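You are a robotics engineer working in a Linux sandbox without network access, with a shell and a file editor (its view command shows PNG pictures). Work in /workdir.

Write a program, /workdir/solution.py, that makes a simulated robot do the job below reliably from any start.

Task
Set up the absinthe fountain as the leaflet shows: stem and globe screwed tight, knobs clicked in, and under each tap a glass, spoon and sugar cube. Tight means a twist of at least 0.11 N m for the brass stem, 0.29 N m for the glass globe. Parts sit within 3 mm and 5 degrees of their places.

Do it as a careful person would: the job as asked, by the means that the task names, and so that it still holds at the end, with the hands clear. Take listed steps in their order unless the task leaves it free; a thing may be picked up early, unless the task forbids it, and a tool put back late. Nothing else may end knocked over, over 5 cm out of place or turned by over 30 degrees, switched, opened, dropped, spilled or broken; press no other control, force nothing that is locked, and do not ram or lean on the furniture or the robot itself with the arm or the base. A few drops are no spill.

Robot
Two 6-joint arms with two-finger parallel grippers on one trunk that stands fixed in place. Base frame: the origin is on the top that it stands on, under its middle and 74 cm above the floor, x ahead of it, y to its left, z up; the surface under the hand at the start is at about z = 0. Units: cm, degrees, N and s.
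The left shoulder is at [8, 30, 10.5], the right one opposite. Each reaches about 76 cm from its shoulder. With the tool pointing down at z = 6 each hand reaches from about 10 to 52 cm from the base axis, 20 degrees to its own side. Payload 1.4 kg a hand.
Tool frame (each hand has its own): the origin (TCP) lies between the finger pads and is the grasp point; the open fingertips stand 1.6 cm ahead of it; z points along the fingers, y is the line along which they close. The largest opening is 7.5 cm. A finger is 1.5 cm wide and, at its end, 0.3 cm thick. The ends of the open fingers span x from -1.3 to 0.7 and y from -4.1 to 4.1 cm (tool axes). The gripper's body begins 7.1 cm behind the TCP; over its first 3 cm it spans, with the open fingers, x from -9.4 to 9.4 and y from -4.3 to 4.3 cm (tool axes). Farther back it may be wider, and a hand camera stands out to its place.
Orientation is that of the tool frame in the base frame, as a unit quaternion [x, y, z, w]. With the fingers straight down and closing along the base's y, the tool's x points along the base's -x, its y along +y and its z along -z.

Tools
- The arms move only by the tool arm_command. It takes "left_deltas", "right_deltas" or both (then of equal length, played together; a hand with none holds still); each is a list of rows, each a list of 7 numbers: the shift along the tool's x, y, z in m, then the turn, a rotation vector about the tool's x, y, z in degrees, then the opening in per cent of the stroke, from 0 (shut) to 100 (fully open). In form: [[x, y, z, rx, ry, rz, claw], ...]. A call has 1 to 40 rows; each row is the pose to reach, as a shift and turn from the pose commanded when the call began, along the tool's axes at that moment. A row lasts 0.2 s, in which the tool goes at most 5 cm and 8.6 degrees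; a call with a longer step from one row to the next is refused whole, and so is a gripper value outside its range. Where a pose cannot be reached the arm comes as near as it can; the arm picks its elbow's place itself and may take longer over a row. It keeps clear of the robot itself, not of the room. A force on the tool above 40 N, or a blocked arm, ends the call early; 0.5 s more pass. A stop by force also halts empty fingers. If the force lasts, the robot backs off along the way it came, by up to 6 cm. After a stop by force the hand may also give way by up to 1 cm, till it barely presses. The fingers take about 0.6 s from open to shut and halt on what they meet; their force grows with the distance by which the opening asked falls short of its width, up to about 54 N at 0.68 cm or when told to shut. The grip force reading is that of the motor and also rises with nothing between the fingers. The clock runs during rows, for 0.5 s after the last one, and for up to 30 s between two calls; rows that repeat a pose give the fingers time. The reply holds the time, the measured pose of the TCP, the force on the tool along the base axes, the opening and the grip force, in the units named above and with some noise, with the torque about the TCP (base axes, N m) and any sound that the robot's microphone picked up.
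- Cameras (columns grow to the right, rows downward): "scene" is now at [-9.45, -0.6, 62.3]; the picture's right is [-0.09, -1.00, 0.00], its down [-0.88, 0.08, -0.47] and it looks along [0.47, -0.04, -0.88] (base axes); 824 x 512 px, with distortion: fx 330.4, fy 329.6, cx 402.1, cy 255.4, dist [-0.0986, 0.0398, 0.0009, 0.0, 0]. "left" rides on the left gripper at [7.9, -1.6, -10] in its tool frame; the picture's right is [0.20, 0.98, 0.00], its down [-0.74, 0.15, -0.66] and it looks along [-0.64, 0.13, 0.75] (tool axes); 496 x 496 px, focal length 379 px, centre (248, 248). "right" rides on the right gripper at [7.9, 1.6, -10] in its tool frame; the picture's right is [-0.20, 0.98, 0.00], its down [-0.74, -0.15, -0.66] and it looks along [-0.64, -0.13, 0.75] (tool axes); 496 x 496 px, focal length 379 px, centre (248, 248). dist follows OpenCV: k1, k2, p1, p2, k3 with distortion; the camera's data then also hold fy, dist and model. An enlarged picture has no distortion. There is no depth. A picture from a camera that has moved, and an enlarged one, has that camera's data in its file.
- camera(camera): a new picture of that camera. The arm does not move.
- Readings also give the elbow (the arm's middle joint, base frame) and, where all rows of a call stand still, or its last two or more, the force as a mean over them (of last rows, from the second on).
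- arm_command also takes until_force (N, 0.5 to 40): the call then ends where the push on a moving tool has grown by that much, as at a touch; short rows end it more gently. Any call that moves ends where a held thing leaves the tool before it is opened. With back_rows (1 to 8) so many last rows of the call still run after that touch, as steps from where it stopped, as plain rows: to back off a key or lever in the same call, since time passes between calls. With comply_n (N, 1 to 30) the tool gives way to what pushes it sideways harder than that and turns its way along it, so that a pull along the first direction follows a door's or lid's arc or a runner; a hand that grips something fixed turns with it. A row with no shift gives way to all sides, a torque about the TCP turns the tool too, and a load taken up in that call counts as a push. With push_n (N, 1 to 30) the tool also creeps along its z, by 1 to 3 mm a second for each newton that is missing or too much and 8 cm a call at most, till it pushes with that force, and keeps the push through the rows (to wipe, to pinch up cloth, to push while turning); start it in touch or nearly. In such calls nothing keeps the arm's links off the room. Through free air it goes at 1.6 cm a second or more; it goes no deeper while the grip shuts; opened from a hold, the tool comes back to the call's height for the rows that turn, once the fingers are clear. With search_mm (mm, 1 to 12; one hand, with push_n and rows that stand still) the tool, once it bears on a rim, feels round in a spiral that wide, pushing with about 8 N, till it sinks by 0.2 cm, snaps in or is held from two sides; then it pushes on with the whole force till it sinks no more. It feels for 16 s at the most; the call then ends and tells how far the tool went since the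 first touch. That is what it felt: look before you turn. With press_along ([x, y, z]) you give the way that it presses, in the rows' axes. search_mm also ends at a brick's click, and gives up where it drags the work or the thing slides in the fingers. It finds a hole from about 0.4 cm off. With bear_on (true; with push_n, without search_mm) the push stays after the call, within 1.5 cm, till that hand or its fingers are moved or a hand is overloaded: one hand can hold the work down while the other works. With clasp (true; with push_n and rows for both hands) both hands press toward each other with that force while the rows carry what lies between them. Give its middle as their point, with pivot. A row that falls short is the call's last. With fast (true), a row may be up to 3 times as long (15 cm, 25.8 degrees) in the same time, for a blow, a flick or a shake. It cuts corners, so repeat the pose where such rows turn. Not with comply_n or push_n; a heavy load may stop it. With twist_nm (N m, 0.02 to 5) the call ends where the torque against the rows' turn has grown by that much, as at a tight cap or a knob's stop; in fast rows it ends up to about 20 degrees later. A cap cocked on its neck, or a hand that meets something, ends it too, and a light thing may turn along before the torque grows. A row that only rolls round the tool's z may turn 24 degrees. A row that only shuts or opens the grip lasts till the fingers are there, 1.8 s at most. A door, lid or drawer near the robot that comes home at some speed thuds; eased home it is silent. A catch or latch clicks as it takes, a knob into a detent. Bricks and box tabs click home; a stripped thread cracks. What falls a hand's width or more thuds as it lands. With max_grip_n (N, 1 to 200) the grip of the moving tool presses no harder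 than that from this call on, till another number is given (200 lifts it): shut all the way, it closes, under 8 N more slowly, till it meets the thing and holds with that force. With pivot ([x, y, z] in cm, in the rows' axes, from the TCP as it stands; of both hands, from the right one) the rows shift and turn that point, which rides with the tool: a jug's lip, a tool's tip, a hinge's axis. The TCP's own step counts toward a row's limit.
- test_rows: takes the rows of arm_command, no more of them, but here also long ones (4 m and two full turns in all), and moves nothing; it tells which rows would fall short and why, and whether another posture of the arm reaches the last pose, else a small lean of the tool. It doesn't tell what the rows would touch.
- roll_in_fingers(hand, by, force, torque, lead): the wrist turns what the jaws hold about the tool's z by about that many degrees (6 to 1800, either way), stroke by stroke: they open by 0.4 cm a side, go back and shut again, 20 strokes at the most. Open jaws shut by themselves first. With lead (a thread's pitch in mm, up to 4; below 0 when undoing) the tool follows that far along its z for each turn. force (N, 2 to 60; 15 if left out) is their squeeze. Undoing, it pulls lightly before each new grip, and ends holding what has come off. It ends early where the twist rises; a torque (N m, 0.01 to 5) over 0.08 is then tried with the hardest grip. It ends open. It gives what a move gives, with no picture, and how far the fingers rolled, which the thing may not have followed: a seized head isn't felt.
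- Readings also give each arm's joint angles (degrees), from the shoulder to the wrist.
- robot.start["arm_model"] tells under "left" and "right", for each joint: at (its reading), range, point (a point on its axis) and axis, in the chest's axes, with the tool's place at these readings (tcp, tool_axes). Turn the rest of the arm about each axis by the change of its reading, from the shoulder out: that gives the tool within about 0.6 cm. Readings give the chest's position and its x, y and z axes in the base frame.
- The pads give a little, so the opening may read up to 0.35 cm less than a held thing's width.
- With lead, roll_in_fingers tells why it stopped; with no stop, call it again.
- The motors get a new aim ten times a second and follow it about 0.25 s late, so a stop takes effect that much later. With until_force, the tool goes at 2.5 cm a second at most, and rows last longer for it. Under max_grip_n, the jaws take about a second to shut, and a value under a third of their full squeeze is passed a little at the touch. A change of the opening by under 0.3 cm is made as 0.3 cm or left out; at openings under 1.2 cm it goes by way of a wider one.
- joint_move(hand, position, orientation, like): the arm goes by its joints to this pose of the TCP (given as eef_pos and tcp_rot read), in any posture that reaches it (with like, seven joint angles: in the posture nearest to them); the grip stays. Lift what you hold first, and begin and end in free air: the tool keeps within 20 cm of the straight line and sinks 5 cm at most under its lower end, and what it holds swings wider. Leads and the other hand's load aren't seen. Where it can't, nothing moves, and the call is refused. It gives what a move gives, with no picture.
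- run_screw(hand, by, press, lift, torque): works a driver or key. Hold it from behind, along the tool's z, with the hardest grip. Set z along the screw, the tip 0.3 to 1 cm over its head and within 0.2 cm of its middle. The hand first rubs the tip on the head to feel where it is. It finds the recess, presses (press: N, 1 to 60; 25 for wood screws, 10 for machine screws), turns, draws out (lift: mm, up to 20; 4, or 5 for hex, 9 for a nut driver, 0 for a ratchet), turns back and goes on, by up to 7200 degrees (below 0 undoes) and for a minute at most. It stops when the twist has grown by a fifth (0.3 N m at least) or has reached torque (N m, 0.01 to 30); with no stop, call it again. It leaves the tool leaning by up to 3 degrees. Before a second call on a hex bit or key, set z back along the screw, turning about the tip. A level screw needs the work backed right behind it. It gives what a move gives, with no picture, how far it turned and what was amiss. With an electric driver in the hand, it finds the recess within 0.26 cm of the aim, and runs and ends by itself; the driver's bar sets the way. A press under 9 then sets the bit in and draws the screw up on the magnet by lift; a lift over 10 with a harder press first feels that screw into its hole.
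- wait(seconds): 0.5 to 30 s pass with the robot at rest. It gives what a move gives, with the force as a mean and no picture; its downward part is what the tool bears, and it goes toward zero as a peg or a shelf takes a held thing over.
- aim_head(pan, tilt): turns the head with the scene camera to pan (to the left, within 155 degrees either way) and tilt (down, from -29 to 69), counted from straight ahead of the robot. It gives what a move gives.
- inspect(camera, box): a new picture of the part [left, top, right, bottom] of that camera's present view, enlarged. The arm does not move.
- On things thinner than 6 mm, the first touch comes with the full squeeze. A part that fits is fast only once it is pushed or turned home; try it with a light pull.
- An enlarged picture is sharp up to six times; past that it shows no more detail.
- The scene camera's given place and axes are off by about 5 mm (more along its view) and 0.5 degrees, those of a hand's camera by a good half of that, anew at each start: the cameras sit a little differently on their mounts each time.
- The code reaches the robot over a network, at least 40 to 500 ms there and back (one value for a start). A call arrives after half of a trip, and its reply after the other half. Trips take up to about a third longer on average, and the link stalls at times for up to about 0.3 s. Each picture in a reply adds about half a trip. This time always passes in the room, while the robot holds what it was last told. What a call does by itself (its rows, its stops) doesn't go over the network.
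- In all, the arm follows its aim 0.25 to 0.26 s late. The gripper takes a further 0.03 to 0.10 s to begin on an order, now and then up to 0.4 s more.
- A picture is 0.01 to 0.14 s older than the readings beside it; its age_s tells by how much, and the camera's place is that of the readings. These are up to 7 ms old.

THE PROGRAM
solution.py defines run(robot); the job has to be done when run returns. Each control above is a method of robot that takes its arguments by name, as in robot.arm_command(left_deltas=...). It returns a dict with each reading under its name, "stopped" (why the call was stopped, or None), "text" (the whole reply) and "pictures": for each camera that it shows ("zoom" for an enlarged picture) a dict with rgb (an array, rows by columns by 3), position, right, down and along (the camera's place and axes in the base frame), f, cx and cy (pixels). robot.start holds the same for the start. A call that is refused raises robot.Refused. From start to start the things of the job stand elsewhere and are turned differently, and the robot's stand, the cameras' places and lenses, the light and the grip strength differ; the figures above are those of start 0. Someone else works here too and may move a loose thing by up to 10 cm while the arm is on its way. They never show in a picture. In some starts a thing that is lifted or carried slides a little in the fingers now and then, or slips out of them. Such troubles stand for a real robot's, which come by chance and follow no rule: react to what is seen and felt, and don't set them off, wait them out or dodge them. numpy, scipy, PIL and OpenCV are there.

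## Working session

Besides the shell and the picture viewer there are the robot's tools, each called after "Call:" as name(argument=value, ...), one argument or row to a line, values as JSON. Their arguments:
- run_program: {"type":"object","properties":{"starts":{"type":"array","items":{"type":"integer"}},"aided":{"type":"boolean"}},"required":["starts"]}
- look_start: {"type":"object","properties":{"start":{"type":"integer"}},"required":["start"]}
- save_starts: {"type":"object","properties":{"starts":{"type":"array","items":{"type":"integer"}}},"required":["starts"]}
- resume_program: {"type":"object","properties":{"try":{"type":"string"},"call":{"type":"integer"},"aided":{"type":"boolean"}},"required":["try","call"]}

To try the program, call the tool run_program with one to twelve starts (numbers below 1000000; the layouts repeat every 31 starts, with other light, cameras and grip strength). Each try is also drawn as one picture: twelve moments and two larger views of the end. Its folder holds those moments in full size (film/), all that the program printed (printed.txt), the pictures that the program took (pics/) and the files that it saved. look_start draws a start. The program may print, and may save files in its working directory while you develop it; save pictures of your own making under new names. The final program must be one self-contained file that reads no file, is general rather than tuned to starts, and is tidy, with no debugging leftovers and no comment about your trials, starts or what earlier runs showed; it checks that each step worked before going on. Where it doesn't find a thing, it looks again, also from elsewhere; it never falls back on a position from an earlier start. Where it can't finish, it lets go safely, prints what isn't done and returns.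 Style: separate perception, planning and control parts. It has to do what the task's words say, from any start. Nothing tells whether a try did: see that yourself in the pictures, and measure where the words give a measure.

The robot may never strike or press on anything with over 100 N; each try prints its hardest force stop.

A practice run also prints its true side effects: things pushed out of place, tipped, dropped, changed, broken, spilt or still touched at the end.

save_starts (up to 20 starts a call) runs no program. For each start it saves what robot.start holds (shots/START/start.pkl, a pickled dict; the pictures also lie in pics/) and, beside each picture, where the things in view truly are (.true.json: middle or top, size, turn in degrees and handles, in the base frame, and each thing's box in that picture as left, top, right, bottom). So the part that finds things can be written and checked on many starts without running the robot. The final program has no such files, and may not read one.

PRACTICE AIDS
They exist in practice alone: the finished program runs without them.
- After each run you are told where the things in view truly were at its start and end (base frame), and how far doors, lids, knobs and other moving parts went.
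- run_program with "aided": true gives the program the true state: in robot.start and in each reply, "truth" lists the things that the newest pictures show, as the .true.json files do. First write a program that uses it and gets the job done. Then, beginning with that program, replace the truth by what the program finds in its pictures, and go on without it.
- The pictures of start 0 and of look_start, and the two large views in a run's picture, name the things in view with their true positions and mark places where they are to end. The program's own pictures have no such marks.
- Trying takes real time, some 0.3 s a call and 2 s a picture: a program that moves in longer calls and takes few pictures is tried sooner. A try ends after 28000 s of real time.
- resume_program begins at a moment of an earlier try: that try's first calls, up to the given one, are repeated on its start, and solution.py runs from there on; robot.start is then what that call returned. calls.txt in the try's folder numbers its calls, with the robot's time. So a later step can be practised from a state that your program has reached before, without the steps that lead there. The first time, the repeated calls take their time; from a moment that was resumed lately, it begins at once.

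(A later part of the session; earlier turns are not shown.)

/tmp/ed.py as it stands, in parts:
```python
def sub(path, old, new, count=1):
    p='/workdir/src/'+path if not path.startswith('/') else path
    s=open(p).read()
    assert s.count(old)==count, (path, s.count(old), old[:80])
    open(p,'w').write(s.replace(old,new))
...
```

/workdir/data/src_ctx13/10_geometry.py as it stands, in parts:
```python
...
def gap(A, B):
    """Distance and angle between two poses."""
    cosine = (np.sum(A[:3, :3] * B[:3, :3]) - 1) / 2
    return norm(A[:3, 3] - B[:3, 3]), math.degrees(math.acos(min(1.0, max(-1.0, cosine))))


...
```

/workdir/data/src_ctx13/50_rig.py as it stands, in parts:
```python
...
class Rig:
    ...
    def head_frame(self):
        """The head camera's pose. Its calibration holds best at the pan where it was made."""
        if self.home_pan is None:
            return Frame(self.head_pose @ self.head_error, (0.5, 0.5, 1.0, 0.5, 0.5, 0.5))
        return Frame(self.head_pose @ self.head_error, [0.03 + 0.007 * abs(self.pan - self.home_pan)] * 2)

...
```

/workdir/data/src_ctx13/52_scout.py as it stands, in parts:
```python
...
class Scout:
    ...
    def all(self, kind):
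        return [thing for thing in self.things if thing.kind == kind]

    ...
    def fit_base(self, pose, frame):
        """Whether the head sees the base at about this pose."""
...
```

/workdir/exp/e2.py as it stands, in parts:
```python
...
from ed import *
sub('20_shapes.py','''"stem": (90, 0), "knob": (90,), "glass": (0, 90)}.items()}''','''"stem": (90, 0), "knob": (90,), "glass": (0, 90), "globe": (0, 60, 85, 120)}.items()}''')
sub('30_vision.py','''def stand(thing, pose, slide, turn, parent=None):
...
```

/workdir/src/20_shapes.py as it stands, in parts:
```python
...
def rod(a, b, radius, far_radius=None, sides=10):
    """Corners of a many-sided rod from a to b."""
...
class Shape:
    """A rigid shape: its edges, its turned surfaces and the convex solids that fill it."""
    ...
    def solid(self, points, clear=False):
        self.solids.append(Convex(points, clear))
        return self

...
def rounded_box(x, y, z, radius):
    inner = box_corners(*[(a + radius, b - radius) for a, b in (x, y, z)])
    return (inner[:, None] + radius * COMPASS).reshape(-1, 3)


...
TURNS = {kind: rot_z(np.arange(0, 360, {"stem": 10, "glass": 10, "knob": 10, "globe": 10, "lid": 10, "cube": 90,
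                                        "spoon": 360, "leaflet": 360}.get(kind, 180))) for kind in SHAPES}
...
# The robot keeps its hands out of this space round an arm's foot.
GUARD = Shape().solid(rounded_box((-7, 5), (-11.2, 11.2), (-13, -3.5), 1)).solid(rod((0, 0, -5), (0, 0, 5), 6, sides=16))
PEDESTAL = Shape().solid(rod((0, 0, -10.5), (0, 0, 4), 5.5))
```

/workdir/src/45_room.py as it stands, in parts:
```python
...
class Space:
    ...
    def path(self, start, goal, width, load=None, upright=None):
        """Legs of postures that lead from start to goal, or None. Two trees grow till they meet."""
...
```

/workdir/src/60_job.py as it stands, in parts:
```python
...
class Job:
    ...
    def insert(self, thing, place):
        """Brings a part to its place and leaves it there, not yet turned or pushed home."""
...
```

```bash
cd /workdir && cat src/35_search.py src/52_scout.py
```

```text
# ------------------------------------------------------------------------------------------------
# Perception: searching pictures for things
# ------------------------------------------------------------------------------------------------

def ramp(value, none, full):
    return np.clip((value - none) / (full - none), 0, 1)


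def table_colour(view):
    """The table's colour in a view: the middle one of the brownish colours."""
    colours = np.log(view.blurred(0.7)[::4, ::4].reshape(-1, 3) + 8)
    red, yellow = -np.diff(colours).T
    brown = (red > 0.12) & (yellow > 0.1) & (yellow < 2 * red)
    return np.median(colours[brown] if brown.mean() > 0.03 else colours, 0)


def tint_maps(view, table):
    """How much each pixel looks like each tint, "none" being the bare table.

    Colours count from the table's, so that the light and the camera's cast drop out.
    """
    level = np.log(view.blurred(0.7) + 8) - table
    light, red, yellow = level.mean(2), level[..., 0] - level[..., 1], level[..., 1] - level[..., 2]
    grey = ramp(red, -0.08, -0.16) * ramp(yellow, -0.06, -0.15)
    greenish = ramp(red + 0.15 * light, -0.13, -0.22)
    maps = {"none": ramp(np.abs(red), 0.16, 0.11) * ramp(np.abs(yellow), 0.18, 0.13) * ramp(light, -0.9, -0.6),
            "brass": ramp(yellow - 0.9 * red, 0.16, 0.28) * (1 - greenish),
            "green": greenish * ramp(yellow, -0.09, -0.02),
            "white": grey * ramp(light, -0.1, 0.3),
            "sugar": grey * ramp(light, -0.1, 0.3),
            "steel": grey * ramp(light, -0.3, 0),
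            "clear": ramp(red, -0.06, -0.13) * ramp(yellow, 0, -0.08) * ramp(light, 0.7, 0.5),
            "dark": grey * ramp(light, 0.1, -0.15),
            "wood": ramp(yellow, 0.06, 0.13) * ramp(red, -0.03, 0.02) * ramp(yellow, 0.38, 0.28)}
    return np.array([maps[name] for name in TINTS])


def tint_at(maps, tints, pixels):
    columns, rows = np.moveaxis(pixels.astype(int), -1, 0)
    kept_rows, kept_columns = rows.clip(0, maps.shape[1] - 1), columns.clip(0, maps.shape[2] - 1)
    return maps[tints, kept_rows, kept_columns] * (kept_rows == rows) * (kept_columns == columns)


def grain(kind):
    """The step in which a thing's place is searched for."""
    return 0.8 if kind == "globe" else max(0.45, np.ptp(SHAPES[kind].bounds, axis=0).max() / 32)


@functools.cache
def silhouette(kind, toward_eye):
    """Points just inside and just outside a thing's silhouette as seen from afar, and the tints inside."""
    sight = unit(toward_eye)
    rows = SHAPES[kind].outline(200 * sight)
    rows = rows[rows[:, 10] > 0]
    rows = rows[np.linspace(0, len(rows) - 1, 90).astype(int)]
    across = unit(np.cross(rows[:, 3:6], sight))
    across *= grain(kind) * np.sign((across * rows[:, 6:9]).sum(1, keepdims=True))
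    inner, outer = rows[:, :3] - 0.7 * across, rows[:, :3] + 1.1 * across
    bare = ~hidden_by([Thing(kind, Frame())], outer - 50 * sight, 1e4 * sight)
    return np.array([inner[bare], outer[bare]]), rows[bare, 9].astype(int)


def contrasts(view, maps, kind, pose, shifts):
    """How well the colours show a thing's silhouette when it is shifted from a pose by each of the shifts."""
    eye = apply(inverse(pose), view.frame.world[:3, 3] - shifts.mean(0)) - SHAPES[kind].bounds.mean(0)
    probes, tints = silhouette(kind, tuple(np.round(7 * unit(eye))))
    scores, alive = np.zeros(len(shifts)), np.arange(len(shifts))
    for every in (6, 1):
        pixels = view.project(apply(pose, probes[:, ::every]) + shifts[alive, None, None])[0]
        inner, outer = np.moveaxis(tint_at(maps, tints[::every], pixels), 1, 0)
        scores[alive] = (inner * (1 - 0.9 * outer)).mean(1)
        alive = np.flatnonzero(scores > 0.2)
    return scores


def floor_under(spots, things):
    """The height on which a part would lie at each spot."""
    heights = np.zeros(len(spots))
    for thing in things:
        if thing.kind in FLOORS:
            local = apply(inverse(thing.pose), spots)[:, :2]
            heights[(np.abs(local) < thing.shape.bounds[1, :2]).all(1)] = FLOORS[thing.kind]
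    return heights


def sightings(view, maps, kind, attitudes, area, known, count=6):
    """The likeliest poses at which a view may show a thing. The area is given by two corners."""
    shape, step, eye, found = SHAPES[kind], grain(kind), view.frame.world[:3, 3], []
    spots = np.stack(np.meshgrid(*[np.arange(*limits, step) for limits in np.transpose(area)], 0), -1).reshape(-1, 3)
    spots[:, 2] = floor_under(spots, known) if kind in PARTS and kind != "spoon" else 0
    main_tint = np.bincount(silhouette(kind, (3, 3, 6))[1]).argmax()
    blur = max(0.6, 0.3 * np.median(np.ptp(shape.bounds, axis=0))) * view.f / norm(eye - spots.mean(0))
    nearby = cv2.GaussianBlur(maps[main_tint], (0, 0), blur)[None]
    for attitude in attitudes:
        middles = spots + apply(attitude, shape.bounds.mean(0))
        chosen = np.flatnonzero(tint_at(nearby, 0, view.project(middles)[0]) > 0.1)
        chosen = chosen[~hidden_by(view.blockers, middles[chosen], eye)]
        for thing in known:
            chosen = chosen[thing.shape.distance(apply(inverse(thing.pose), middles[chosen])) > -0.1]
        period = 360 // len(TURNS[kind]) if abs(attitude[2, 2]) > 0.99 else 360
        turn = min(70 * step / norm(apply(attitude, shape.corners)[:, :2]).max(), 20)
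        poses = rot_z(np.arange(0, period, turn)) @ attitude
        cells = np.unique(np.round(4 * unit(eye - middles[chosen])), axis=0, return_inverse=True)[1].ravel()
        for cell in np.unique(cells):
            shifts = spots[chosen[cells == cell]]
            scores = np.array([contrasts(view, maps, kind, pose, shifts) for pose in poses])
            for i, j in zip(*np.unravel_index(np.argsort(-scores, axis=None)[:150], scores.shape)):
                if scores[i, j] > 0.25:
                    found.append((scores[i, j], Thing(kind, Frame(shift(*shifts[j]) @ poses[i]))))
    kept, passed = [], []
    for _, thing in sorted(found, key=lambda item: -item[0]):
        if len(kept) < count and not any(alike(kind, thing.pose, pose, 6 * step, 50) for pose in passed):
            passed.append(thing.pose)
            kept += [] if intrudes(thing, known, 1 + step) else [thing]
    return kept


def intrudes(thing, others, depth):
    """Whether a thing and another would stick into each other, by this depth or with a good part."""
    for other in others:
        apart = norm(other.middle - thing.middle)
        for a, b in ((thing, other), (other, thing)) if apart < 45 else ():
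            gaps = b.shape.distance(apply(inverse(b.pose) @ a.pose, a.shape.skin))
            if gaps.min() < -depth or (gaps < -0.1 * depth).mean() > 0.3 or (a.kind == b.kind and apart < 1.4):
                return True
    return False


def misfit(kind, pose, goal):
    """Distance and angle between two poses of a thing, leaving out turns that change nothing."""
    middle = SHAPES[kind].bounds.mean(0)
    if len(TURNS[kind]) > 4:
        angle = lean(inverse(goal) @ pose)
    else:
        angle = min(gap(pose, goal @ turn)[1] for turn in TURNS[kind])
    return norm(apply(pose, middle) - apply(goal, middle)), angle


def alike(kind, pose, other, distance, angle):
    apart, turned = misfit(kind, pose, other)
    return apart < distance and turned < angle


def likeness(view, maps, thing, others):
    """How well a view shows a thing: by its colours, and by edges all round it with the right tint inside."""
    trace, eye = Trace(view, thing, others), view.frame.world[:3, 3]
    if not trace.usable or trace.visible < 0.4:
        return 0.0
    trace.find_edges(4 * trace.noise + 2)
    points, step = trace.points(), 0.6 * grain(thing.kind)
    pixels, across = view.project(points)[0], max(1.5, step * trace.scale) * trace.normals
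    beside = points + step * trace.normals @ view.frame.world[:3, :2].T
    bare = trace.rim & ~hidden_by([thing], beside + 30 * unit(beside - eye), eye)
    tinted = tint_at(maps, trace.tints, pixels - across) * (1 - 0.7 * tint_at(maps, trace.tints, pixels + 1.6 * across))
    scores = trace.misses(1.2 * trace.noise)[1] * (0.25 + 0.75 * tinted)
    sides = np.argsort(np.arctan2(*(pixels - pixels.mean(0))[bare].T))
    if len(sides) < 10:
        return 0.0
    worst = min(scores[bare][side].mean() for side in np.array_split(sides, 5))
    edges = scores[bare].mean() * (0.7 + 0.3 * min(1, 2.5 * worst)) * min(1, 0.5 + 0.7 * trace.visible)
    return (edges + contrasts(view, maps, thing.kind, thing.pose, np.zeros((1, 3)))[0]) / 2


def turn_over(views, thing, others):
    """Tries each way in which a round thing can rest at about its spot, and keeps the one best borne out."""
    spot, options = thing.middle, [(agreement(views, thing, others)[0], thing.pose)]
    for attitude in RESTS[thing.kind]:
        for pose in rot_z(range(0, 360 if lean(attitude) > 1 else 1, 40)) @ attitude:
            stand(thing, shift(*(spot - apply(pose, thing.shape.bounds.mean(0)))[:2], 0) @ pose, 1, 15)
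            Fit([(view, thing) for view in views], others, 0.25)
            options.append((agreement(views, thing, others)[0], thing.pose))
    stand(thing, max(options, key=lambda option: option[0])[1], 0.1, 1)


# ------------------------------------------------------------------------------------------------
# Control: looking for things
# ------------------------------------------------------------------------------------------------

# Things that are only kept clear of, and how many of each there may be.
FURNITURE = {"leaflet": 2, "stand": 1, "pick block": 1, "dish": 1, "block": 1}

# What is looked for, in this order, and the least likeness that counts.
LEAST = {"leaflet": 0.48, "stand": 0.42, "pick block": 0.36, "dish": 0.48, "block": 0.42, "globe": 0.33,
         "glass": 0.42, "stem": 0.58, "crossarm": 0.48, "lid": 0.46, "spoon": 0.6, "cube": 0.55, "knob": 0.48}


def around(point, distance):
    return np.clip([point[:2] - distance, point[:2] + distance], *REACH)


class Sight:
    """A camera's whole view with its tints, and a way to enlarge parts of it."""

    def __init__(self, view, enlarge, phantoms=()):
        self.view, self.enlarge, self.phantoms = view, enlarge, list(phantoms)
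        self.table = table_colour(view)
        self.maps, self.enlarged = tint_maps(view, self.table), []

    def closer(self, thing):
        """An enlarged view of a thing, with its tints."""
        corners = thing.corners()
        for view, maps in self.enlarged:
            pixels = view.project(corners)[0]
            if view.inside(pixels, 12).all() and np.ptp(pixels, axis=0).max() > 30:
                return view, maps
        view = self.enlarge(corners) or self.view
        self.enlarged = self.enlarged[-3:] + [(view, tint_maps(view, self.table))]
        return self.enlarged[-1]

    def examine(self, thing, known, any_way):
        """Fits a thing that may be here, and tells its likeness. Promising parts are enlarged."""
        least, score = LEAST[thing.kind], 0
        for close in (False, True):
            view, maps = self.closer(thing) if close else (self.view, self.maps)
            stand(thing, thing.pose, 1.5 * grain(thing.kind), 8)
            Fit([(view, thing)], known, 0.25)
            if close and any_way:
                revise([view], thing, known, askew(thing))
            score = likeness(view, maps, thing, known)
            if thing.kind not in PARTS or contrasts(view, maps, thing.kind, thing.pose, np.zeros((1, 3))) < least - 0.1:
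                break
        return 0 if intrudes(thing, known, 0.8) else score

    def find(self, kind, known, area, any_way):
        """The likeliest thing of a kind that is not known yet, and its likeness."""
        best, known, attitudes = (0, None), known + self.phantoms, RESTS[kind][:None if any_way else 1]
        for thing in sightings(self.view, self.maps, kind, attitudes, area, known + [POLE], 4):
            best = max(best, (self.examine(thing, known, any_way), thing), key=lambda item: item[0])
            if best[0] > LEAST[kind] + 0.2:
                break
        return best


class Scout:
    """Keeps the list of the things on the table."""

    def __init__(self, rig):
        self.rig, self.things, self.scores = rig, [], {}
        self.base = Thing("base", Frame())
        self.watched = {}    # how plainly the head last saw each tall part
        self.phantoms = []   # doubtful sightings by the head that a closer look did not bear out
        self.fruitless = 0   # searches in a row that left something missing; each makes it less choosy

    def all(self, kind):
        return [thing for thing in self.things if thing.kind == kind]

    def missing(self):
        return [kind for kind in LEAST if len(self.all(kind)) < PARTS.get(kind, 0)]

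    def is_doubtful(self, thing):
        return self.scores[thing] < LEAST[thing.kind] + 0.15

    def strike_off(self, thing):
        self.things.remove(thing)
        if self.is_doubtful(thing):
            self.phantoms.append(Thing(thing.kind, Frame(thing.pose)))

    def head_sight(self, pan):
        rig = self.rig
        rig.aim_head(pan)
        frame = Frame(rig.head_frame().pose)
        return Sight(rig.head_view(frame), functools.partial(rig.head_view, frame), self.phantoms)

    def hand_sight(self, arm):
        arm.lens.reset()
        return Sight(self.rig.hand_view(arm), functools.partial(self.rig.hand_view, arm))

    def gather(self, sight, kinds, area=REACH, any_way=False):
        """Adds what a sight shows of these kinds. A better match replaces a doubtful one."""
        for kind in kinds:
            count = (PARTS | FURNITURE)[kind]
            for _ in range(count):
                full = len(self.all(kind)) == count
                rival = min(filter(self.is_doubtful, self.all(kind)), key=self.scores.get, default=None) if full else None
                if full and rival is None:
                    break
                known = [thing for thing in self.things if thing is not rival]
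                limits = {"leaflet": ([45, -np.inf], np.inf), "dish": around(self.base.position, 45)}
                score, thing = sight.find(kind, known, np.clip(area, *limits.get(kind, REACH)), any_way)
                if score < self.scores.get(rival, LEAST[kind] - 0.03 * min(self.fruitless, 4)):
                    break
                self.things[:] = known + [thing]
                self.scores[thing] = score
        self.add_rest(sight)

    def add_rest(self, sight):
        """The spoons hide most of their rest, so it is fitted from where they lie."""
        spoons = self.all("spoon")
        if len(spoons) == 2 and not self.all("rest"):
            pose = pose_of(spoons[0].pose[:3, :3], (spoons[0].position + spoons[1].position) / 2)
            rest = Thing("rest", Frame())
            stand(rest, pose @ shift(0, -1, -REST_HEIGHT) @ rot_z(90), 0.4, 3)
            Fit([(sight.closer(rest)[0], rest)], self.things)
            self.things.append(rest)

    def find_base(self):
        """Finds the base, turns the head to it, and calibrates the head's camera by it."""
        rig, base = self.rig, self.base
        for pan in (0, -50, 50):
            sight = self.head_sight(pan)
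            for guess in sightings(sight.view, sight.maps, "base", RESTS["base"], REACH, [POLE], 3):
                rig.aim_head(pan_to(guess.position))
                frame = rig.head_frame()
                if self.fit_base(guess.pose, frame):
                    rig.head_error, rig.home_pan = inverse(rig.head_pose) @ frame.pose, rig.pan
                    return self.things.append(base)
        raise Setback("the base was not found")

    def follow_base(self, distance):
        """Whether the base is found again within a distance of where it was."""
        base, pose = self.base, self.base.pose
        others = [thing for thing in self.things if not thing.frame.rides_on(base.frame)]
        sight = self.head_sight(self.rig.home_pan)
        guesses = sightings(sight.view, sight.maps, "base", RESTS["base"], around(base.position, distance), others, 3)
        for guess in [guess.pose for guess in guesses] + [pose]:
            if self.fit_base(min(guess @ TURNS["base"], key=lambda turned: gap(turned, pose)[1]), self.rig.head_frame()):
                return True
        stand(base, pose, 0.01, 0.03)
        return False

    def fit_base(self, pose, frame):
        """Whether the head sees the base at about this pose."""
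        base = self.base
        stand(base, pose, 2, 5)
        view = self.rig.head_view(frame, base.corners(), 4)
        supported = view and Fit([(view, base)], self.things).support(base) > 0.6
        self.fix_base()
        return supported and agreement([view], base, self.things)[1] > 0.45

    def fix_base(self):
        stand(self.base, shift(*self.base.position[:2], 0) @ rot_z(heading(self.base.pose[:3, 0])), 0.01, 0.03)

    def survey(self):
        """Sights toward the base and to both sides of it."""
        return (self.head_sight(pan_to(self.base.position + [0, side, 0])) for side in (0, -45, 45))

    def keep_watch(self):
        """Makes sure that the tall parts on the table have not been moved."""
        tall = [thing for thing in self.things if thing.kind in TALL and thing.frame.parent is None]
        sight = tall and self.head_sight(self.rig.home_pan)
        for thing in tall:
            others = [other for other in self.things if other is not thing]
            if Trace(sight.view, thing, others).visible > 0.8:
                score = sight.examine(Thing(thing.kind, Frame(thing.pose)), others, False)
                if score < 0.5 * self.watched.get(thing, 0):
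                    raise Lost(thing)
                self.watched[thing] = score

    def blind_spots(self, near):
        """Spots of the table to show to a hand's camera: those near a point or hidden from the head first."""
        grid = np.stack(np.meshgrid((16, 32, 48), np.arange(-75, 76, 18) + self.base.position[1], 0), -1).reshape(-1, 3)
        grid = grid[np.abs(grid[:, 1]) < REACH[1, 1] - 10]
        blockers = self.things + [thing for arm in self.rig.arms for thing in arm.parked_body()]
        hidden = np.mean([hidden_by(blockers, grid + [x, y, 1], self.rig.head_pose[:3, 3])
                          for x, y in itertools.product((-6, 0, 6), repeat=2)], 0)
        return grid[np.argsort(norm(grid - near) - 60 * hidden)]
```

```bash
cd /workdir && cp -r src data/src_ctx14 && sed -n '30,36p;47,52p' src/47_grasps.py && python - <<'E'
import sys
sys.path.insert(0,'exp')
from ed import *
sub('20_shapes.py','''GUARD = Shape().solid(rounded_box((-7, 5), (-11.2, 11.2), (-13, -3.5), 1)).solid(rod((0, 0, -5), (0, 0, 5), 6, sides=16))''','''GUARD = (Shape().solid(rounded_box((-7, 5), (-11.2, 11.2), (-13, -3.5), 1))
         .solid(rod((0, 0, -5), (0, 0, 5), 6, sides=16)))''')
sub('52_scout.py','''                rival = min(filter(self.is_doubtful, self.all(kind)), key=self.scores.get, default=None) if full else None
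''','''                rival = min(filter(self.is_doubtful, self.all(kind) * full), key=self.scores.get, default=None)
''')
sub('52_scout.py','''            if self.fit_base(min(guess @ TURNS["base"], key=lambda turned: gap(turned, pose)[1]), self.rig.head_frame()):
''','''            guess = min(guess @ TURNS["base"], key=lambda turned: gap(turned, pose)[1])
            if self.fit_base(guess, self.rig.head_frame()):
''')
E
```

```text
            if (gaps[0] > -0.1 or not firm) and gaps[1] > 0.2:
                hidden = hidden_by([Thing("fingers", Frame(pose), fingers_shape(width))], SHAPES[kind].skin,
                                   apply(pose, LENS)).mean()
                poses.append(TURNS[kind] @ pose)
                costs.append(min(abs(tilt - best_tilt) / 30, 1.5) + 0.5 * rank + 3 * hidden + 4 * (not firm) + 20 * press)
        self.poses, self.costs = np.array(poses), np.array(costs)

                  spare=0.65, firm=False)],
    "glass": [Grip("glass", 5.8, 18, on_axis((9.0, 0)), (-15, 0, 12, 24, 36, 48, 60, 74, 88, -60, -74, -88), 20,
                   back=4.5),
              Grip("glass", 4.55, 18, on_axis((5.5, 0.3)), (75, 95, 115, -85, -105), 90, spare=1, back=4.5, firm=False)],
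    "spoon": [Grip("spoon", 1.0, 25, [((0, -6.9, 0.1), 0.8)], (-36, -24, -12, 0, 12, 24, 33, 42), 10, ACROSS, 0.8, 2.5),
              *(Grip("spoon", width, 25, [((0, y, 0.1), depth) for depth in (1.3, 1.75)], (-12, 0, 12), 0, ACROSS,
```

```bash
cd /workdir && cat src/40_arm.py src/45_room.py src/48_places.py
```

```text
# ------------------------------------------------------------------------------------------------
# Planning: the arms
# ------------------------------------------------------------------------------------------------

LOWER = np.array([-140, -88, 28, -88, -88, -118.0])
UPPER = np.array([140, 118, 175, 88, 88, 118.0])
RAISED = np.array([0, -10, 80, 40, 0, 0.0])
PARKED = np.array([0, -24, 76, -14, 0, 0.0])
UPPER_ARM, FOREARM, WRIST = np.array([0, 0, 26.4]), np.array([-6, 0, 24.5]), np.array([0, 0, 7.4])
TOOL = np.array([4.4, 0, 16.63])

# How far an arm's readings may be off: the place and lean of its foot, then its six joints.
ARM_SPREAD = np.array([1.1, 0.7, 0.4, 0.5, 0.7, 0.3, 0.6, 0.6, 0.8, 2.6, 1.9, 2.6])
STIFFNESS = np.array([80, 80, 80, 10, 10, 10.0])   # of the joints, in N m a radian
WEIGHTS = {"stem": 1.7, "glass": 1.1, "crossarm": 1.6, "globe": 2.6}   # in N; the other parts are light
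ARM_PLAY = np.diag(np.square([0.08] * 3 + [math.radians(0.25)] * 3))


def link_frames(foot, q):
    """The frames of the six links and of the tool, for any number of postures."""
    q = np.moveaxis(np.asarray(q, float), -1, 0)
    joints = [rot_z(q[0]), shift(2, 0, 0) @ rot_y(q[1]), shift(*UPPER_ARM) @ rot_y(q[2]),
              shift(*FOREARM) @ rot_y(q[3]), shift(*WRIST) @ rot_x(q[4]), rot_z(q[5]), shift(*TOOL)]
    return list(itertools.accumulate(joints, np.matmul, initial=foot))[1:]


def joint_angles(T):
    """The postures that put the tool at poses given from the arm's foot, or as near as the arm gets."""
    wrist = T[..., :3, 3] - T[..., :3, :3] @ TOOL
    swing = np.degrees(np.arctan2(wrist[..., 1], wrist[..., 0]))
    M = rot_z(-swing) @ T
    pitch = (np.arctan2(M[..., 0, 2], M[..., 2, 2]) + 1) % (2 * np.pi) - 1
    ahead, high = norm(wrist[..., :2]) - 2 - WRIST[2] * np.sin(pitch), wrist[..., 2] - WRIST[2] * np.cos(pitch)
    a, b = norm(UPPER_ARM), norm(FOREARM)
    bend = np.arccos(np.clip((ahead ** 2 + high ** 2 - a * a - b * b) / (2 * a * b), -1, 1))
    shoulder = np.arctan2(ahead, high) - np.arctan2(b * np.sin(bend), a + b * np.cos(bend))
    elbow = bend + math.atan2(-FOREARM[0], FOREARM[2])
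    rest = [shoulder, elbow, pitch - shoulder - elbow, -np.arcsin(np.clip(M[..., 1, 2], -1, 1)),
            np.arctan2(M[..., 1, 0], M[..., 1, 1])]
    return np.stack([swing] + [np.degrees(angle) for angle in rest], -1)


def joint_room(q):
    return np.minimum(q - LOWER, UPPER - q).min(-1)


class Arm:
    """One arm: its readings, and what the cameras have shown about where it truly is."""

    def __init__(self, name, side):
        self.name, self.side = name, side
        self.foot = shift(6, 30 * side, 10.5)
        self.error, self.doubt = np.zeros(len(ARM_SPREAD)), np.diag(ARM_SPREAD ** 2)
        self.slack = np.eye(4)
        self.frame = Frame()
        self.lens = Frame(parent=self.frame)
        self.q = self.reading = self.width = self.aim = None
        self.held = self.grip = self.source = None   # what it holds, how, and where that was taken from
        self.seat = None                             # the held thing's pose in the hand, and its covariance
        self.opening, self.engaged = OPENING, False
        self.snags, self.mishaps = [], []            # postures in which it met something, or anything went wrong
        self.palm = Thing("palm", self.frame, PALM)
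        self.pedestal = Thing("pedestal", Frame(self.foot), PEDESTAL)
        self.guard = Thing("guard", Frame(self.foot), GUARD)
        self.lens_mount = Thing("lens mount", self.frame, lens_mount_shape(side))
        self.link_shapes = [Shape().solid(rod(a - 0.7 * r * unit(np.subtract(b, a)),
                                              b + 0.7 * r * unit(np.subtract(b, a)), r))
                            for _, a, b, r in LINKS]

    def read(self, reply):
        self.reading = pose_of(Rotation.from_quat(reply[self.name + "_tcp_rot"]).as_matrix(),
                               reply[self.name + "_eef_pos"])
        self.width = reply[self.name + "_width"]
        self._update()

    def _update(self):
        self.q = self._posture(self.error)
        self.frame.reset(self.present())

    def _foot_as_read(self, error):
        return self.foot @ from_twist(np.concatenate([error[:3], np.radians(error[3:6])]))

    def _posture(self, error):
        """The true posture behind the present reading, if that has these errors."""
        return joint_angles(inverse(self._foot_as_read(error)) @ self.reading @ self.slack) - error[6:]

    def as_read(self, q):
        """What the tool's pose reads as when the arm truly stands in a posture."""
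        return link_frames(self._foot_as_read(self.error), q + self.error[6:])[-1] @ inverse(self.slack)

    def links(self, q):
        return link_frames(self.foot, q)

    def tool(self, q):
        return self.links(q)[-1]

    def present(self):
        return self.tool(self.q)

    def solve(self, T):
        return joint_angles(inverse(self.foot) @ T)

    def room(self, q):
        """Degrees left to a joint's limit, truly and as read, or till the wrist is over the arm's foot."""
        pitches = np.radians(np.cumsum(q[..., 1:4], -1))
        links = np.array([UPPER_ARM, FOREARM, WRIST])
        out = 2 + np.sin(pitches) @ links[:, 2] + np.cos(pitches) @ links[:, 0]
        return np.min([joint_room(q), joint_room(self.solve(self.as_read(q))) + 0.5, 2 * (out - 8.5)], 0)

    def _screws(self, q, point):
        """How each joint (rows) shifts a point of the tool, in m, and turns the tool."""
        frames = self.links(q)
        axes = np.stack([frame[..., :3, k] for frame, k in zip(frames, (2, 1, 1, 1, 0, 2))], -2)
        levers = point[..., None, :] - np.stack([frame[..., :3, 3] for frame in frames[:6]], -2)
        return np.concatenate([np.cross(axes, levers / 100), axes], -1)

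    def pressing(self, q, point, down, twist=0):
        """What to command so that the soft joints, held at q, press down on a point and twist clockwise."""
        return q - np.degrees(self._screws(q, point) @ [0, 0, down, 0, 0, twist] / STIFFNESS)

    def bearing(self, q):
        """What to command so that the soft joints stand at q under the weight of what the hand holds."""
        if not self.held:
            return q
        middle = apply(self.held.frame.pose, self.held.shape.bounds.mean(0))
        return self.pressing(q, (self.tool(q) @ [*middle, 1])[..., :3], -WEIGHTS.get(self.held.kind, 0))

    def _sensitivity(self):
        """How the tool's true pose changes with each of the errors."""
        reading, columns = self.as_read(self.q), []
        for nudge in 0.01 * np.eye(len(self.error)):
            error = self.error + nudge
            changed = link_frames(self._foot_as_read(error), self.q + error[6:])[-1] @ inverse(self.slack)
            columns.append(to_twist(inverse(changed) @ reading) / 0.01)
        return np.column_stack(columns)

    def loosen(self):
        """Frees the tool's frame for a fit, as far as it is in doubt."""
        self.slack = np.eye(4)
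        self._update()
        J = self._sensitivity()
        self.frame.reset(spread=J @ self.doubt @ J.T + ARM_PLAY)

    def learn(self):
        """Takes what a fit made of the tool's frame into the arm's model; the slack takes the rest."""
        frame = self.frame
        gain = self.doubt @ self._sensitivity().T @ np.linalg.inv(frame.covariance)
        self.error = self.error + gain @ to_twist(inverse(frame.expected) @ frame.pose)
        self.doubt = self.doubt - gain @ (frame.covariance - frame.posterior) @ gain.T
        self.doubt = self.doubt + np.diag((0.02 * ARM_SPREAD) ** 2)
        self.slack = inverse(self.reading) @ self.as_read(self.solve(frame.pose))
        self._update()

    def fingers(self):
        return Thing("fingers", self.frame, fingers_shape(round(self.width, 1)))

    def _body(self, q, frame):
        frames = self.links(q)
        links = [Thing("link", Frame(frames[link[0]]), shape) for link, shape in zip(LINKS, self.link_shapes)]
        hand = [Thing(part.kind, frame, part.shape) for part in (self.palm, self.lens_mount, self.fingers())]
        return hand + links + [self.pedestal]

    def body(self):
        """The arm as it stands now, as things."""
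        return self._body(self.q, self.frame)

    def parked_body(self):
        return self._body(PARKED, Frame(self.tool(PARKED)))


# ------------------------------------------------------------------------------------------------
# Planning: clearance and paths
# ------------------------------------------------------------------------------------------------

TRAVEL_GAP = 1.5     # kept from everything on the way
FAR = 4.0            # clearances are not told apart beyond this
EFFORT = np.array([0.5, 0.5, 0.4, 0.25, 0.2, 0.12])   # cm that a degree of each joint may move the hand
POLE = Thing("pole", Frame(), Shape().solid(rod((0, 0, 0), (0, 0, 3), 6))
             .solid(np.vstack([rod((0, 0, 0), (0, 0, 30), 3.5), rod((-9, 0, 55), (-9, 0, 70), 9)])))


def fence(x, y):
    return Thing("fence", Frame(), Shape().solid(box_corners(x, y, (-10, 200))))


def flank(y):
    """Room for whatever may stand on the table between these limits: low things in front, a leaflet behind."""
    profile = (14, -10), (14, 10.5), (23, 14), (66, 28), (200, 28), (200, -10)
    return Thing("fence", Frame(), Shape().solid([(x, side, z) for x, z in profile for side in y]))


REACH = np.array([(-3, -105), (71, 105)])        # two corners of the area in which the arms work
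UNSEEN = flank((-200, 200))                      # where things may stand that are not found yet
TALL = ("glass", "globe")                        # parts that an arm could knock over
STANDING = Thing("fence", Frame(), Shape().solid(box_corners((14, 200), (-200, 200), (-10, 11.5))))   # room for them


def link_balls():
    rows = []
    for link, a, b, radius in LINKS:
        count = int(norm(np.subtract(b, a)) / radius) + 2
        rows.append((link, np.linspace(a, b, count), np.full(count, radius)))
    return rows


LINK_BALLS = link_balls()


def distances(things, points, radii, floor=0):
    """The least distance from each row of balls to the things and the table."""
    least = np.minimum((points[..., 2] - radii).min(-1) - floor, FAR)
    low, high = (points - radii[:, None]).min(1) - FAR, (points + radii[:, None]).max(1) + FAR
    for thing in things:
        corners = thing.corners()
        rows = np.flatnonzero(((low < corners.max(0)) & (high > corners.min(0))).all(1))
        if len(rows):
            local = apply(inverse(thing.pose), points[rows])
            outside = np.maximum(np.maximum(thing.shape.bounds[0] - local, local - thing.shape.bounds[1]), 0)
            boxed = norm(outside) - radii
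            row, ball = np.nonzero(boxed < least[rows, None].clip(0.01))
            found = thing.shape.distance(local[row, ball]) - radii[ball]
            np.minimum.at(least, rows[row], np.where(outside[row, ball].any(1),
                                                     np.maximum(found, boxed[row, ball]), found))
    return least


class Space:
    """The free space of one arm among things that stand still."""

    def __init__(self, arm, things):
        self.arm, self.things = arm, list(things) + [POLE]
        self.least_room = min(arm.room(arm.q) - 0.5, 0)

    def clearance(self, q, width, load=None):
        """For each posture, the least distance of the arm, at one or more openings, and of a load from anything."""
        q = np.atleast_2d(q)
        result = np.full(len(q), -9.0)
        good = self.arm.room(q) > self.least_room
        if not good.any():
            return result
        frames = self.arm.links(q[good])
        balls = [finger_balls(each) for each in np.unique(np.round(width, 1))] + [hand_balls(self.arm.side)]
        balls = np.vstack(balls + ([] if load is None else [np.column_stack([load, np.zeros(len(load))])]))
        hand, radii = apply(frames[-1], balls[:, :3]), balls[:, 3]
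        links = [apply(frames[link], centres) for link, centres, _ in LINK_BALLS]
        limbs = np.concatenate([links[0][:, 2:]] + links[1:], 1)
        limb_radii = np.concatenate([r for _, _, r in LINK_BALLS])[2:]
        from_shoulder = apply(inverse(frames[1]), hand)
        from_shoulder[..., 2] -= from_shoulder[..., 2].clip(0, UPPER_ARM[2])
        result[good] = np.min([distances(self.things + [self.arm.pedestal, self.arm.guard], hand, radii),
                               distances(self.things, limbs, limb_radii) - 0.5,
                               (norm(from_shoulder) - radii).min(1) - LINKS[0][3]], 0)
        for snag in self.arm.snags:
            result = np.minimum(result, norm((q - snag) * EFFORT) / 2 - 0.3)
        return result

    def shades(self, q, point, eye):
        """In which postures the arm hides a point from an eye."""
        frames, hand = self.arm.links(q), hand_balls(self.arm.side)
        centres = [apply(frames[-1], hand[:, :3])] + [apply(frames[link], c) for link, c, _ in LINK_BALLS]
        radii = np.concatenate([hand[:, 3]] + [r for _, _, r in LINK_BALLS])
        return (norm(np.cross(np.concatenate(centres, 1) - point, unit(eye - point))) < radii + 0.5).any(1)

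    def blinds(self, tools):
        """At which poses of the tool something stands between the hand's camera and its fingertips."""
        sight = np.linspace(self.arm.mount[:3, 3], 0, 12)[1:-2]
        return distances(self.things, apply(tools, sight), np.zeros(len(sight))) < 0.6

    def levelled(self, q, upright):
        """Postures near q in which a way given in the tool frame points straight up."""
        if upright is None:
            return q
        T = self.arm.tool(q)
        way = T[:, :3, :3] @ upright
        turn = unit(np.cross(way, UP)) * np.arccos(way[:, 2:].clip(-1, 1))
        T[:, :3, :3] = Rotation.from_rotvec(turn).as_matrix() @ T[:, :3, :3]
        return self.arm.solve(T)

    def leg(self, a, b, upright):
        """Postures from a to b, close enough together for a check."""
        share = np.linspace(0, 1, int(np.abs(b - a) @ EFFORT) + 3)[:, None]
        q = a + share * (b - a)
        level = self.levelled(q, upright)
        return level + (1 - share) * (a - level[0]) + share * (b - level[-1])

    def path(self, start, goal, width, load=None, upright=None):
        """Legs of postures that lead from start to goal, or None. Two trees grow till they meet."""
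        random, ends = np.random.default_rng(0), np.array([start, goal])
        end_gaps, end_points = self.clearance(ends, width, load).clip(-1), self.arm.tool(ends)[:, :3, 3]

        def stretch(a, b):
            """The free beginning of the leg from a to b, and whether that is all of it."""
            q = self.leg(a, b, upright)
            away = norm(self.arm.tool(q)[:, None, :3, 3] - end_points)
            needed = np.minimum((end_gaps - 0.15 + 0.25 * away).min(1), TRAVEL_GAP)
            free = (self.clearance(q[1:], width, load) >= needed[1:]) & (np.abs(np.diff(q, axis=0)).max(1) < 20)
            return (q, True) if free.all() else (q[:free.argmin() + 1], False)

        def nearest(tree, q):
            return tree[norm((np.array([branch[-1] for branch in tree]) - q) * EFFORT).argmin()]

        if stretch(start, goal)[1]:
            return [self.leg(start, goal, upright)]
        trees, routes = ([[start]], [[goal]]), []
        for turn in range(900):
            if len(routes) >= (4 if turn < 150 else 1):
                break
            tree, other = trees[turn % 2], trees[1 - turn % 2]
            targets = start + (random.random((12, 1)) * 1.6 - 0.3).clip(0, 1) * (goal - start)
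            targets += random.normal(size=(12, 6)) * random.random((12, 1)) * [35, 25, 25, 35, 30, 30]
            targets[:, 1] -= 25 * random.random(12)
            targets = self.levelled(targets.clip(LOWER + 4, UPPER - 4), upright)
            target = targets[(self.clearance(targets, width, load) > TRAVEL_GAP + 1).argmax()]
            branch = nearest(tree, target)
            q, whole = stretch(branch[-1], target)
            if not whole and (len(q) < 5 or not stretch(branch[-1], target := q[len(q) * 2 // 3])[1]):
                continue
            tree.append(branch + [target])
            for facing in (other[0], nearest(other, target)):
                if stretch(target, facing[-1])[1]:
                    routes.append((tree[-1] + facing[::-1])[::-1 if turn % 2 else 1])
                    break
        for route in routes:
            for i in range(len(route)):
                j = next((j for j in range(len(route) - 1, i + 1, -1) if stretch(route[i], route[j])[1]), i + 1)
                del route[i + 1:j]
        best = min(routes, key=lambda r: (norm(np.diff(r, axis=0) * EFFORT) + 6).sum(), default=None)
        return best and [self.leg(a, b, upright) for a, b in zip(best, best[1:])]


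# ------------------------------------------------------------------------------------------------
# Planning: the leaflet's places, and which part goes to which
# ------------------------------------------------------------------------------------------------

RIM = SLAB_TOP + GLASS_HEIGHT
HUB_SEAT = BOSS_TOP + STEM_COLLAR
GLOBE_SEAT = HUB_SEAT + HUB_HEIGHT

SCREWED = {"stem": 0.3, "globe": 0.5}   # twists to be read at the wrist in N m, with room for its friction

# How a part in its place may be off: along and about its own axes.
ON_PIN, ON_LEVEL = (0.02, 0.02, 0.25, 0.15, 0.15, 0.01), (0.25, 0.25, 0.02, 0.2, 0.2, 4)
FREEDOM = {"stem": ON_PIN, "glass": ON_LEVEL, "spoon": ON_LEVEL, "cube": ON_LEVEL, "knob": ON_PIN, "globe": ON_PIN,
           "crossarm": (0.02, 0.02, 0.2, 0.3, 0.3, 3), "lid": (0.15, 0.15, 0.15, 3, 3, 0.01)}


class Place:
    """A part's pose in the base's frame, the place that it rests on, and the thing that is in it.

    The part is lowered from `lift` above its goal, which lies `proud` above the pose.
    """

    def __init__(self, kind, x, z, lift, under=None, proud=0.0):
        self.kind, self.pose, self.lift, self.under, self.proud = kind, shift(x, 0, z), lift, under, proud
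        self.thing, self.done = None, False

    def carrier(self, base):
        """The thing that the part is measured from, and its pose in that thing's frame."""
        if self.kind in ("knob", "lid") and self.under.thing:
            return self.under.thing, inverse(self.under.pose) @ self.pose
        return base, self.pose

    def drift(self, base):
        """For a spoon or a cube: how far the part under it stands from its own place, discounted for noise."""
        if self.kind not in ("spoon", "cube") or not self.under.thing:
            return np.zeros(3)
        return (inverse(base.pose) @ self.under.thing.pose - self.under.pose)[:3, 3] * [0.7, 0.7, 0]

    def goal(self, base):
        """The part goes halfway with the drift. The lid may come in aslant: a hand hardly points down so high up."""
        carrier, pose = self.carrier(base)
        pose = shift(*self.drift(base) / 2) @ pose
        leans = np.array([0, 6, 12] if self.kind == "lid" else [0])[:, None]
        raised = pose @ shift(0, 0, self.proud + SHAPES[self.kind].bounds[1, 0] * np.sin(np.radians(leans)))
        turns = TURNS[self.kind]
        return Goal(raised @ turns @ rot_y(-leans), carrier, self.lift, np.repeat(0.4 * leans, len(turns)))

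    def seat(self, thing, base, height=0.0):
        """Says that a thing is in this place, or so much above it."""
        carrier, pose = self.carrier(base)
        self.thing, thing.frame.parent = thing, carrier.frame
        thing.frame.reset(shift(0, 0, height) @ pose, FREEDOM[self.kind])

    def error(self, base):
        """How far the part is from its place, with the drift or without, in cm and degrees."""
        carrier, pose = self.carrier(base)
        return max(misfit(self.kind, self.thing.pose, carrier.pose @ shift(*drift) @ pose)
                   for drift in (np.zeros(3), self.drift(base)))

    def is_right(self, base, places):
        """Stricter while a part is easy to get at. The crossarm is swung straight once its knobs are in."""
        distance, angle = self.error(base)
        later = [place for place in places[places.index(self):] if place.thing and place.kind != self.kind]
        borne = sum(place.done for place in places if place.under is self)
        limit = (4.5, 4.5, 1.2, 2.0)[borne] if self.kind == "crossarm" else 3.5
        return distance < (0.25 if later or self.kind in SCREWED else 0.18) and angle < limit


def leaflet_places():
    """The places in the order of the leaflet's steps."""
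    stem = Place("stem", 0, BOSS_TOP, 2.3, proud=0.35)
    glasses = [Place("glass", x, SLAB_TOP, 2) for x in (-RING_X, RING_X)]
    spoons = [Place("spoon", glass.pose[0, 3], RIM, 1.5, glass) for glass in glasses]
    cubes = [Place("cube", spoon.pose[0, 3], RIM + SPOON_THICKNESS, 1.5, spoon) for spoon in spoons]
    crossarm = Place("crossarm", 0, HUB_SEAT, 5.3, stem)
    knobs = [Place("knob", x, HUB_SEAT + SOCKET_TOP - KNOB_PIN, 2.6, crossarm) for x in (-SOCKET_X, SOCKET_X)]
    globe = Place("globe", 0, GLOBE_SEAT, 2, crossarm, proud=0.3)
    lid = Place("lid", 0, GLOBE_SEAT + GLOBE_HEIGHT - LID_PLUG, 2, globe)
    return [stem, *glasses, *spoons, *cubes, crossarm, *knobs, globe, lid]


Rehearsal = collections.namedtuple("Rehearsal", "cost thing place stuck after")


def rehearse(planner, base, things, places):
    """Tries in the mind each order in which like things may go to their places, and returns the best.

    It tells which thing goes first and where, which get stuck, and how the table is afterward.
    """
    for by_stops in (False, True):
        options = []
        for ordered, filled in itertools.product(*map(itertools.permutations, (things, places))):
            cost, stuck, ahead = 0, [], planner
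            for thing, place in zip(ordered, filled):
                route = ahead.route(thing, place.goal(base), by_stops)
                cost += route.cost if route else 60 + 10 * (thing is ordered[0])
                stuck += [] if route else [(thing, place, ahead)]
                ahead = ahead.imagine([thing], [Thing(thing.kind, Frame(base.pose @ place.pose))])
            options.append(Rehearsal(cost, ordered[0], filled[0], stuck, ahead))
        best = min(options, key=lambda option: option.cost)
        if not best.stuck:
            break
    return best


def foresee(planner, base, things, places):
    """Rehearses the rest of the job with wide margins: what it costs, and which things get stuck."""
    planner, cost, stuck = planner.imagine(caution=1), 0, []
    for kind, group in itertools.groupby(places, lambda place: place.kind):
        like = [thing for thing in things if thing.kind == kind]
        if like:
            step = rehearse(planner, base, like, list(group))
            planner, cost, stuck = step.after, cost + step.cost, stuck + step.stuck
    return cost, stuck


def hemmed_in(planner, base, things, places):
    """The things that the half-built fountain will put out of reach, each with better spots for it.

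    The spoons' handles may point to either side; while none is laid, the better side is taken.
    """
    spoons = [place for place in places if place.kind == "spoon"]
    options = []
    for _ in range(2 if len(spoons) == 2 else 1):
        for place in spoons if len(spoons) == 2 else ():
            place.pose = place.pose @ rot_z(180)
        options.append((*foresee(planner, base, things, places), [place.pose for place in spoons]))
    _, stuck, poses = min(options, key=lambda option: option[0])
    for place, pose in zip(spoons, poses):
        place.pose = pose
    for thing, place, ahead in stuck:
        spots = ahead.staging(thing, place.goal(base), planner) if thing.kind != "spoon" else []
        if len(spots):
            yield thing, Goal(spots[:, None] @ TURNS[thing.kind])
```

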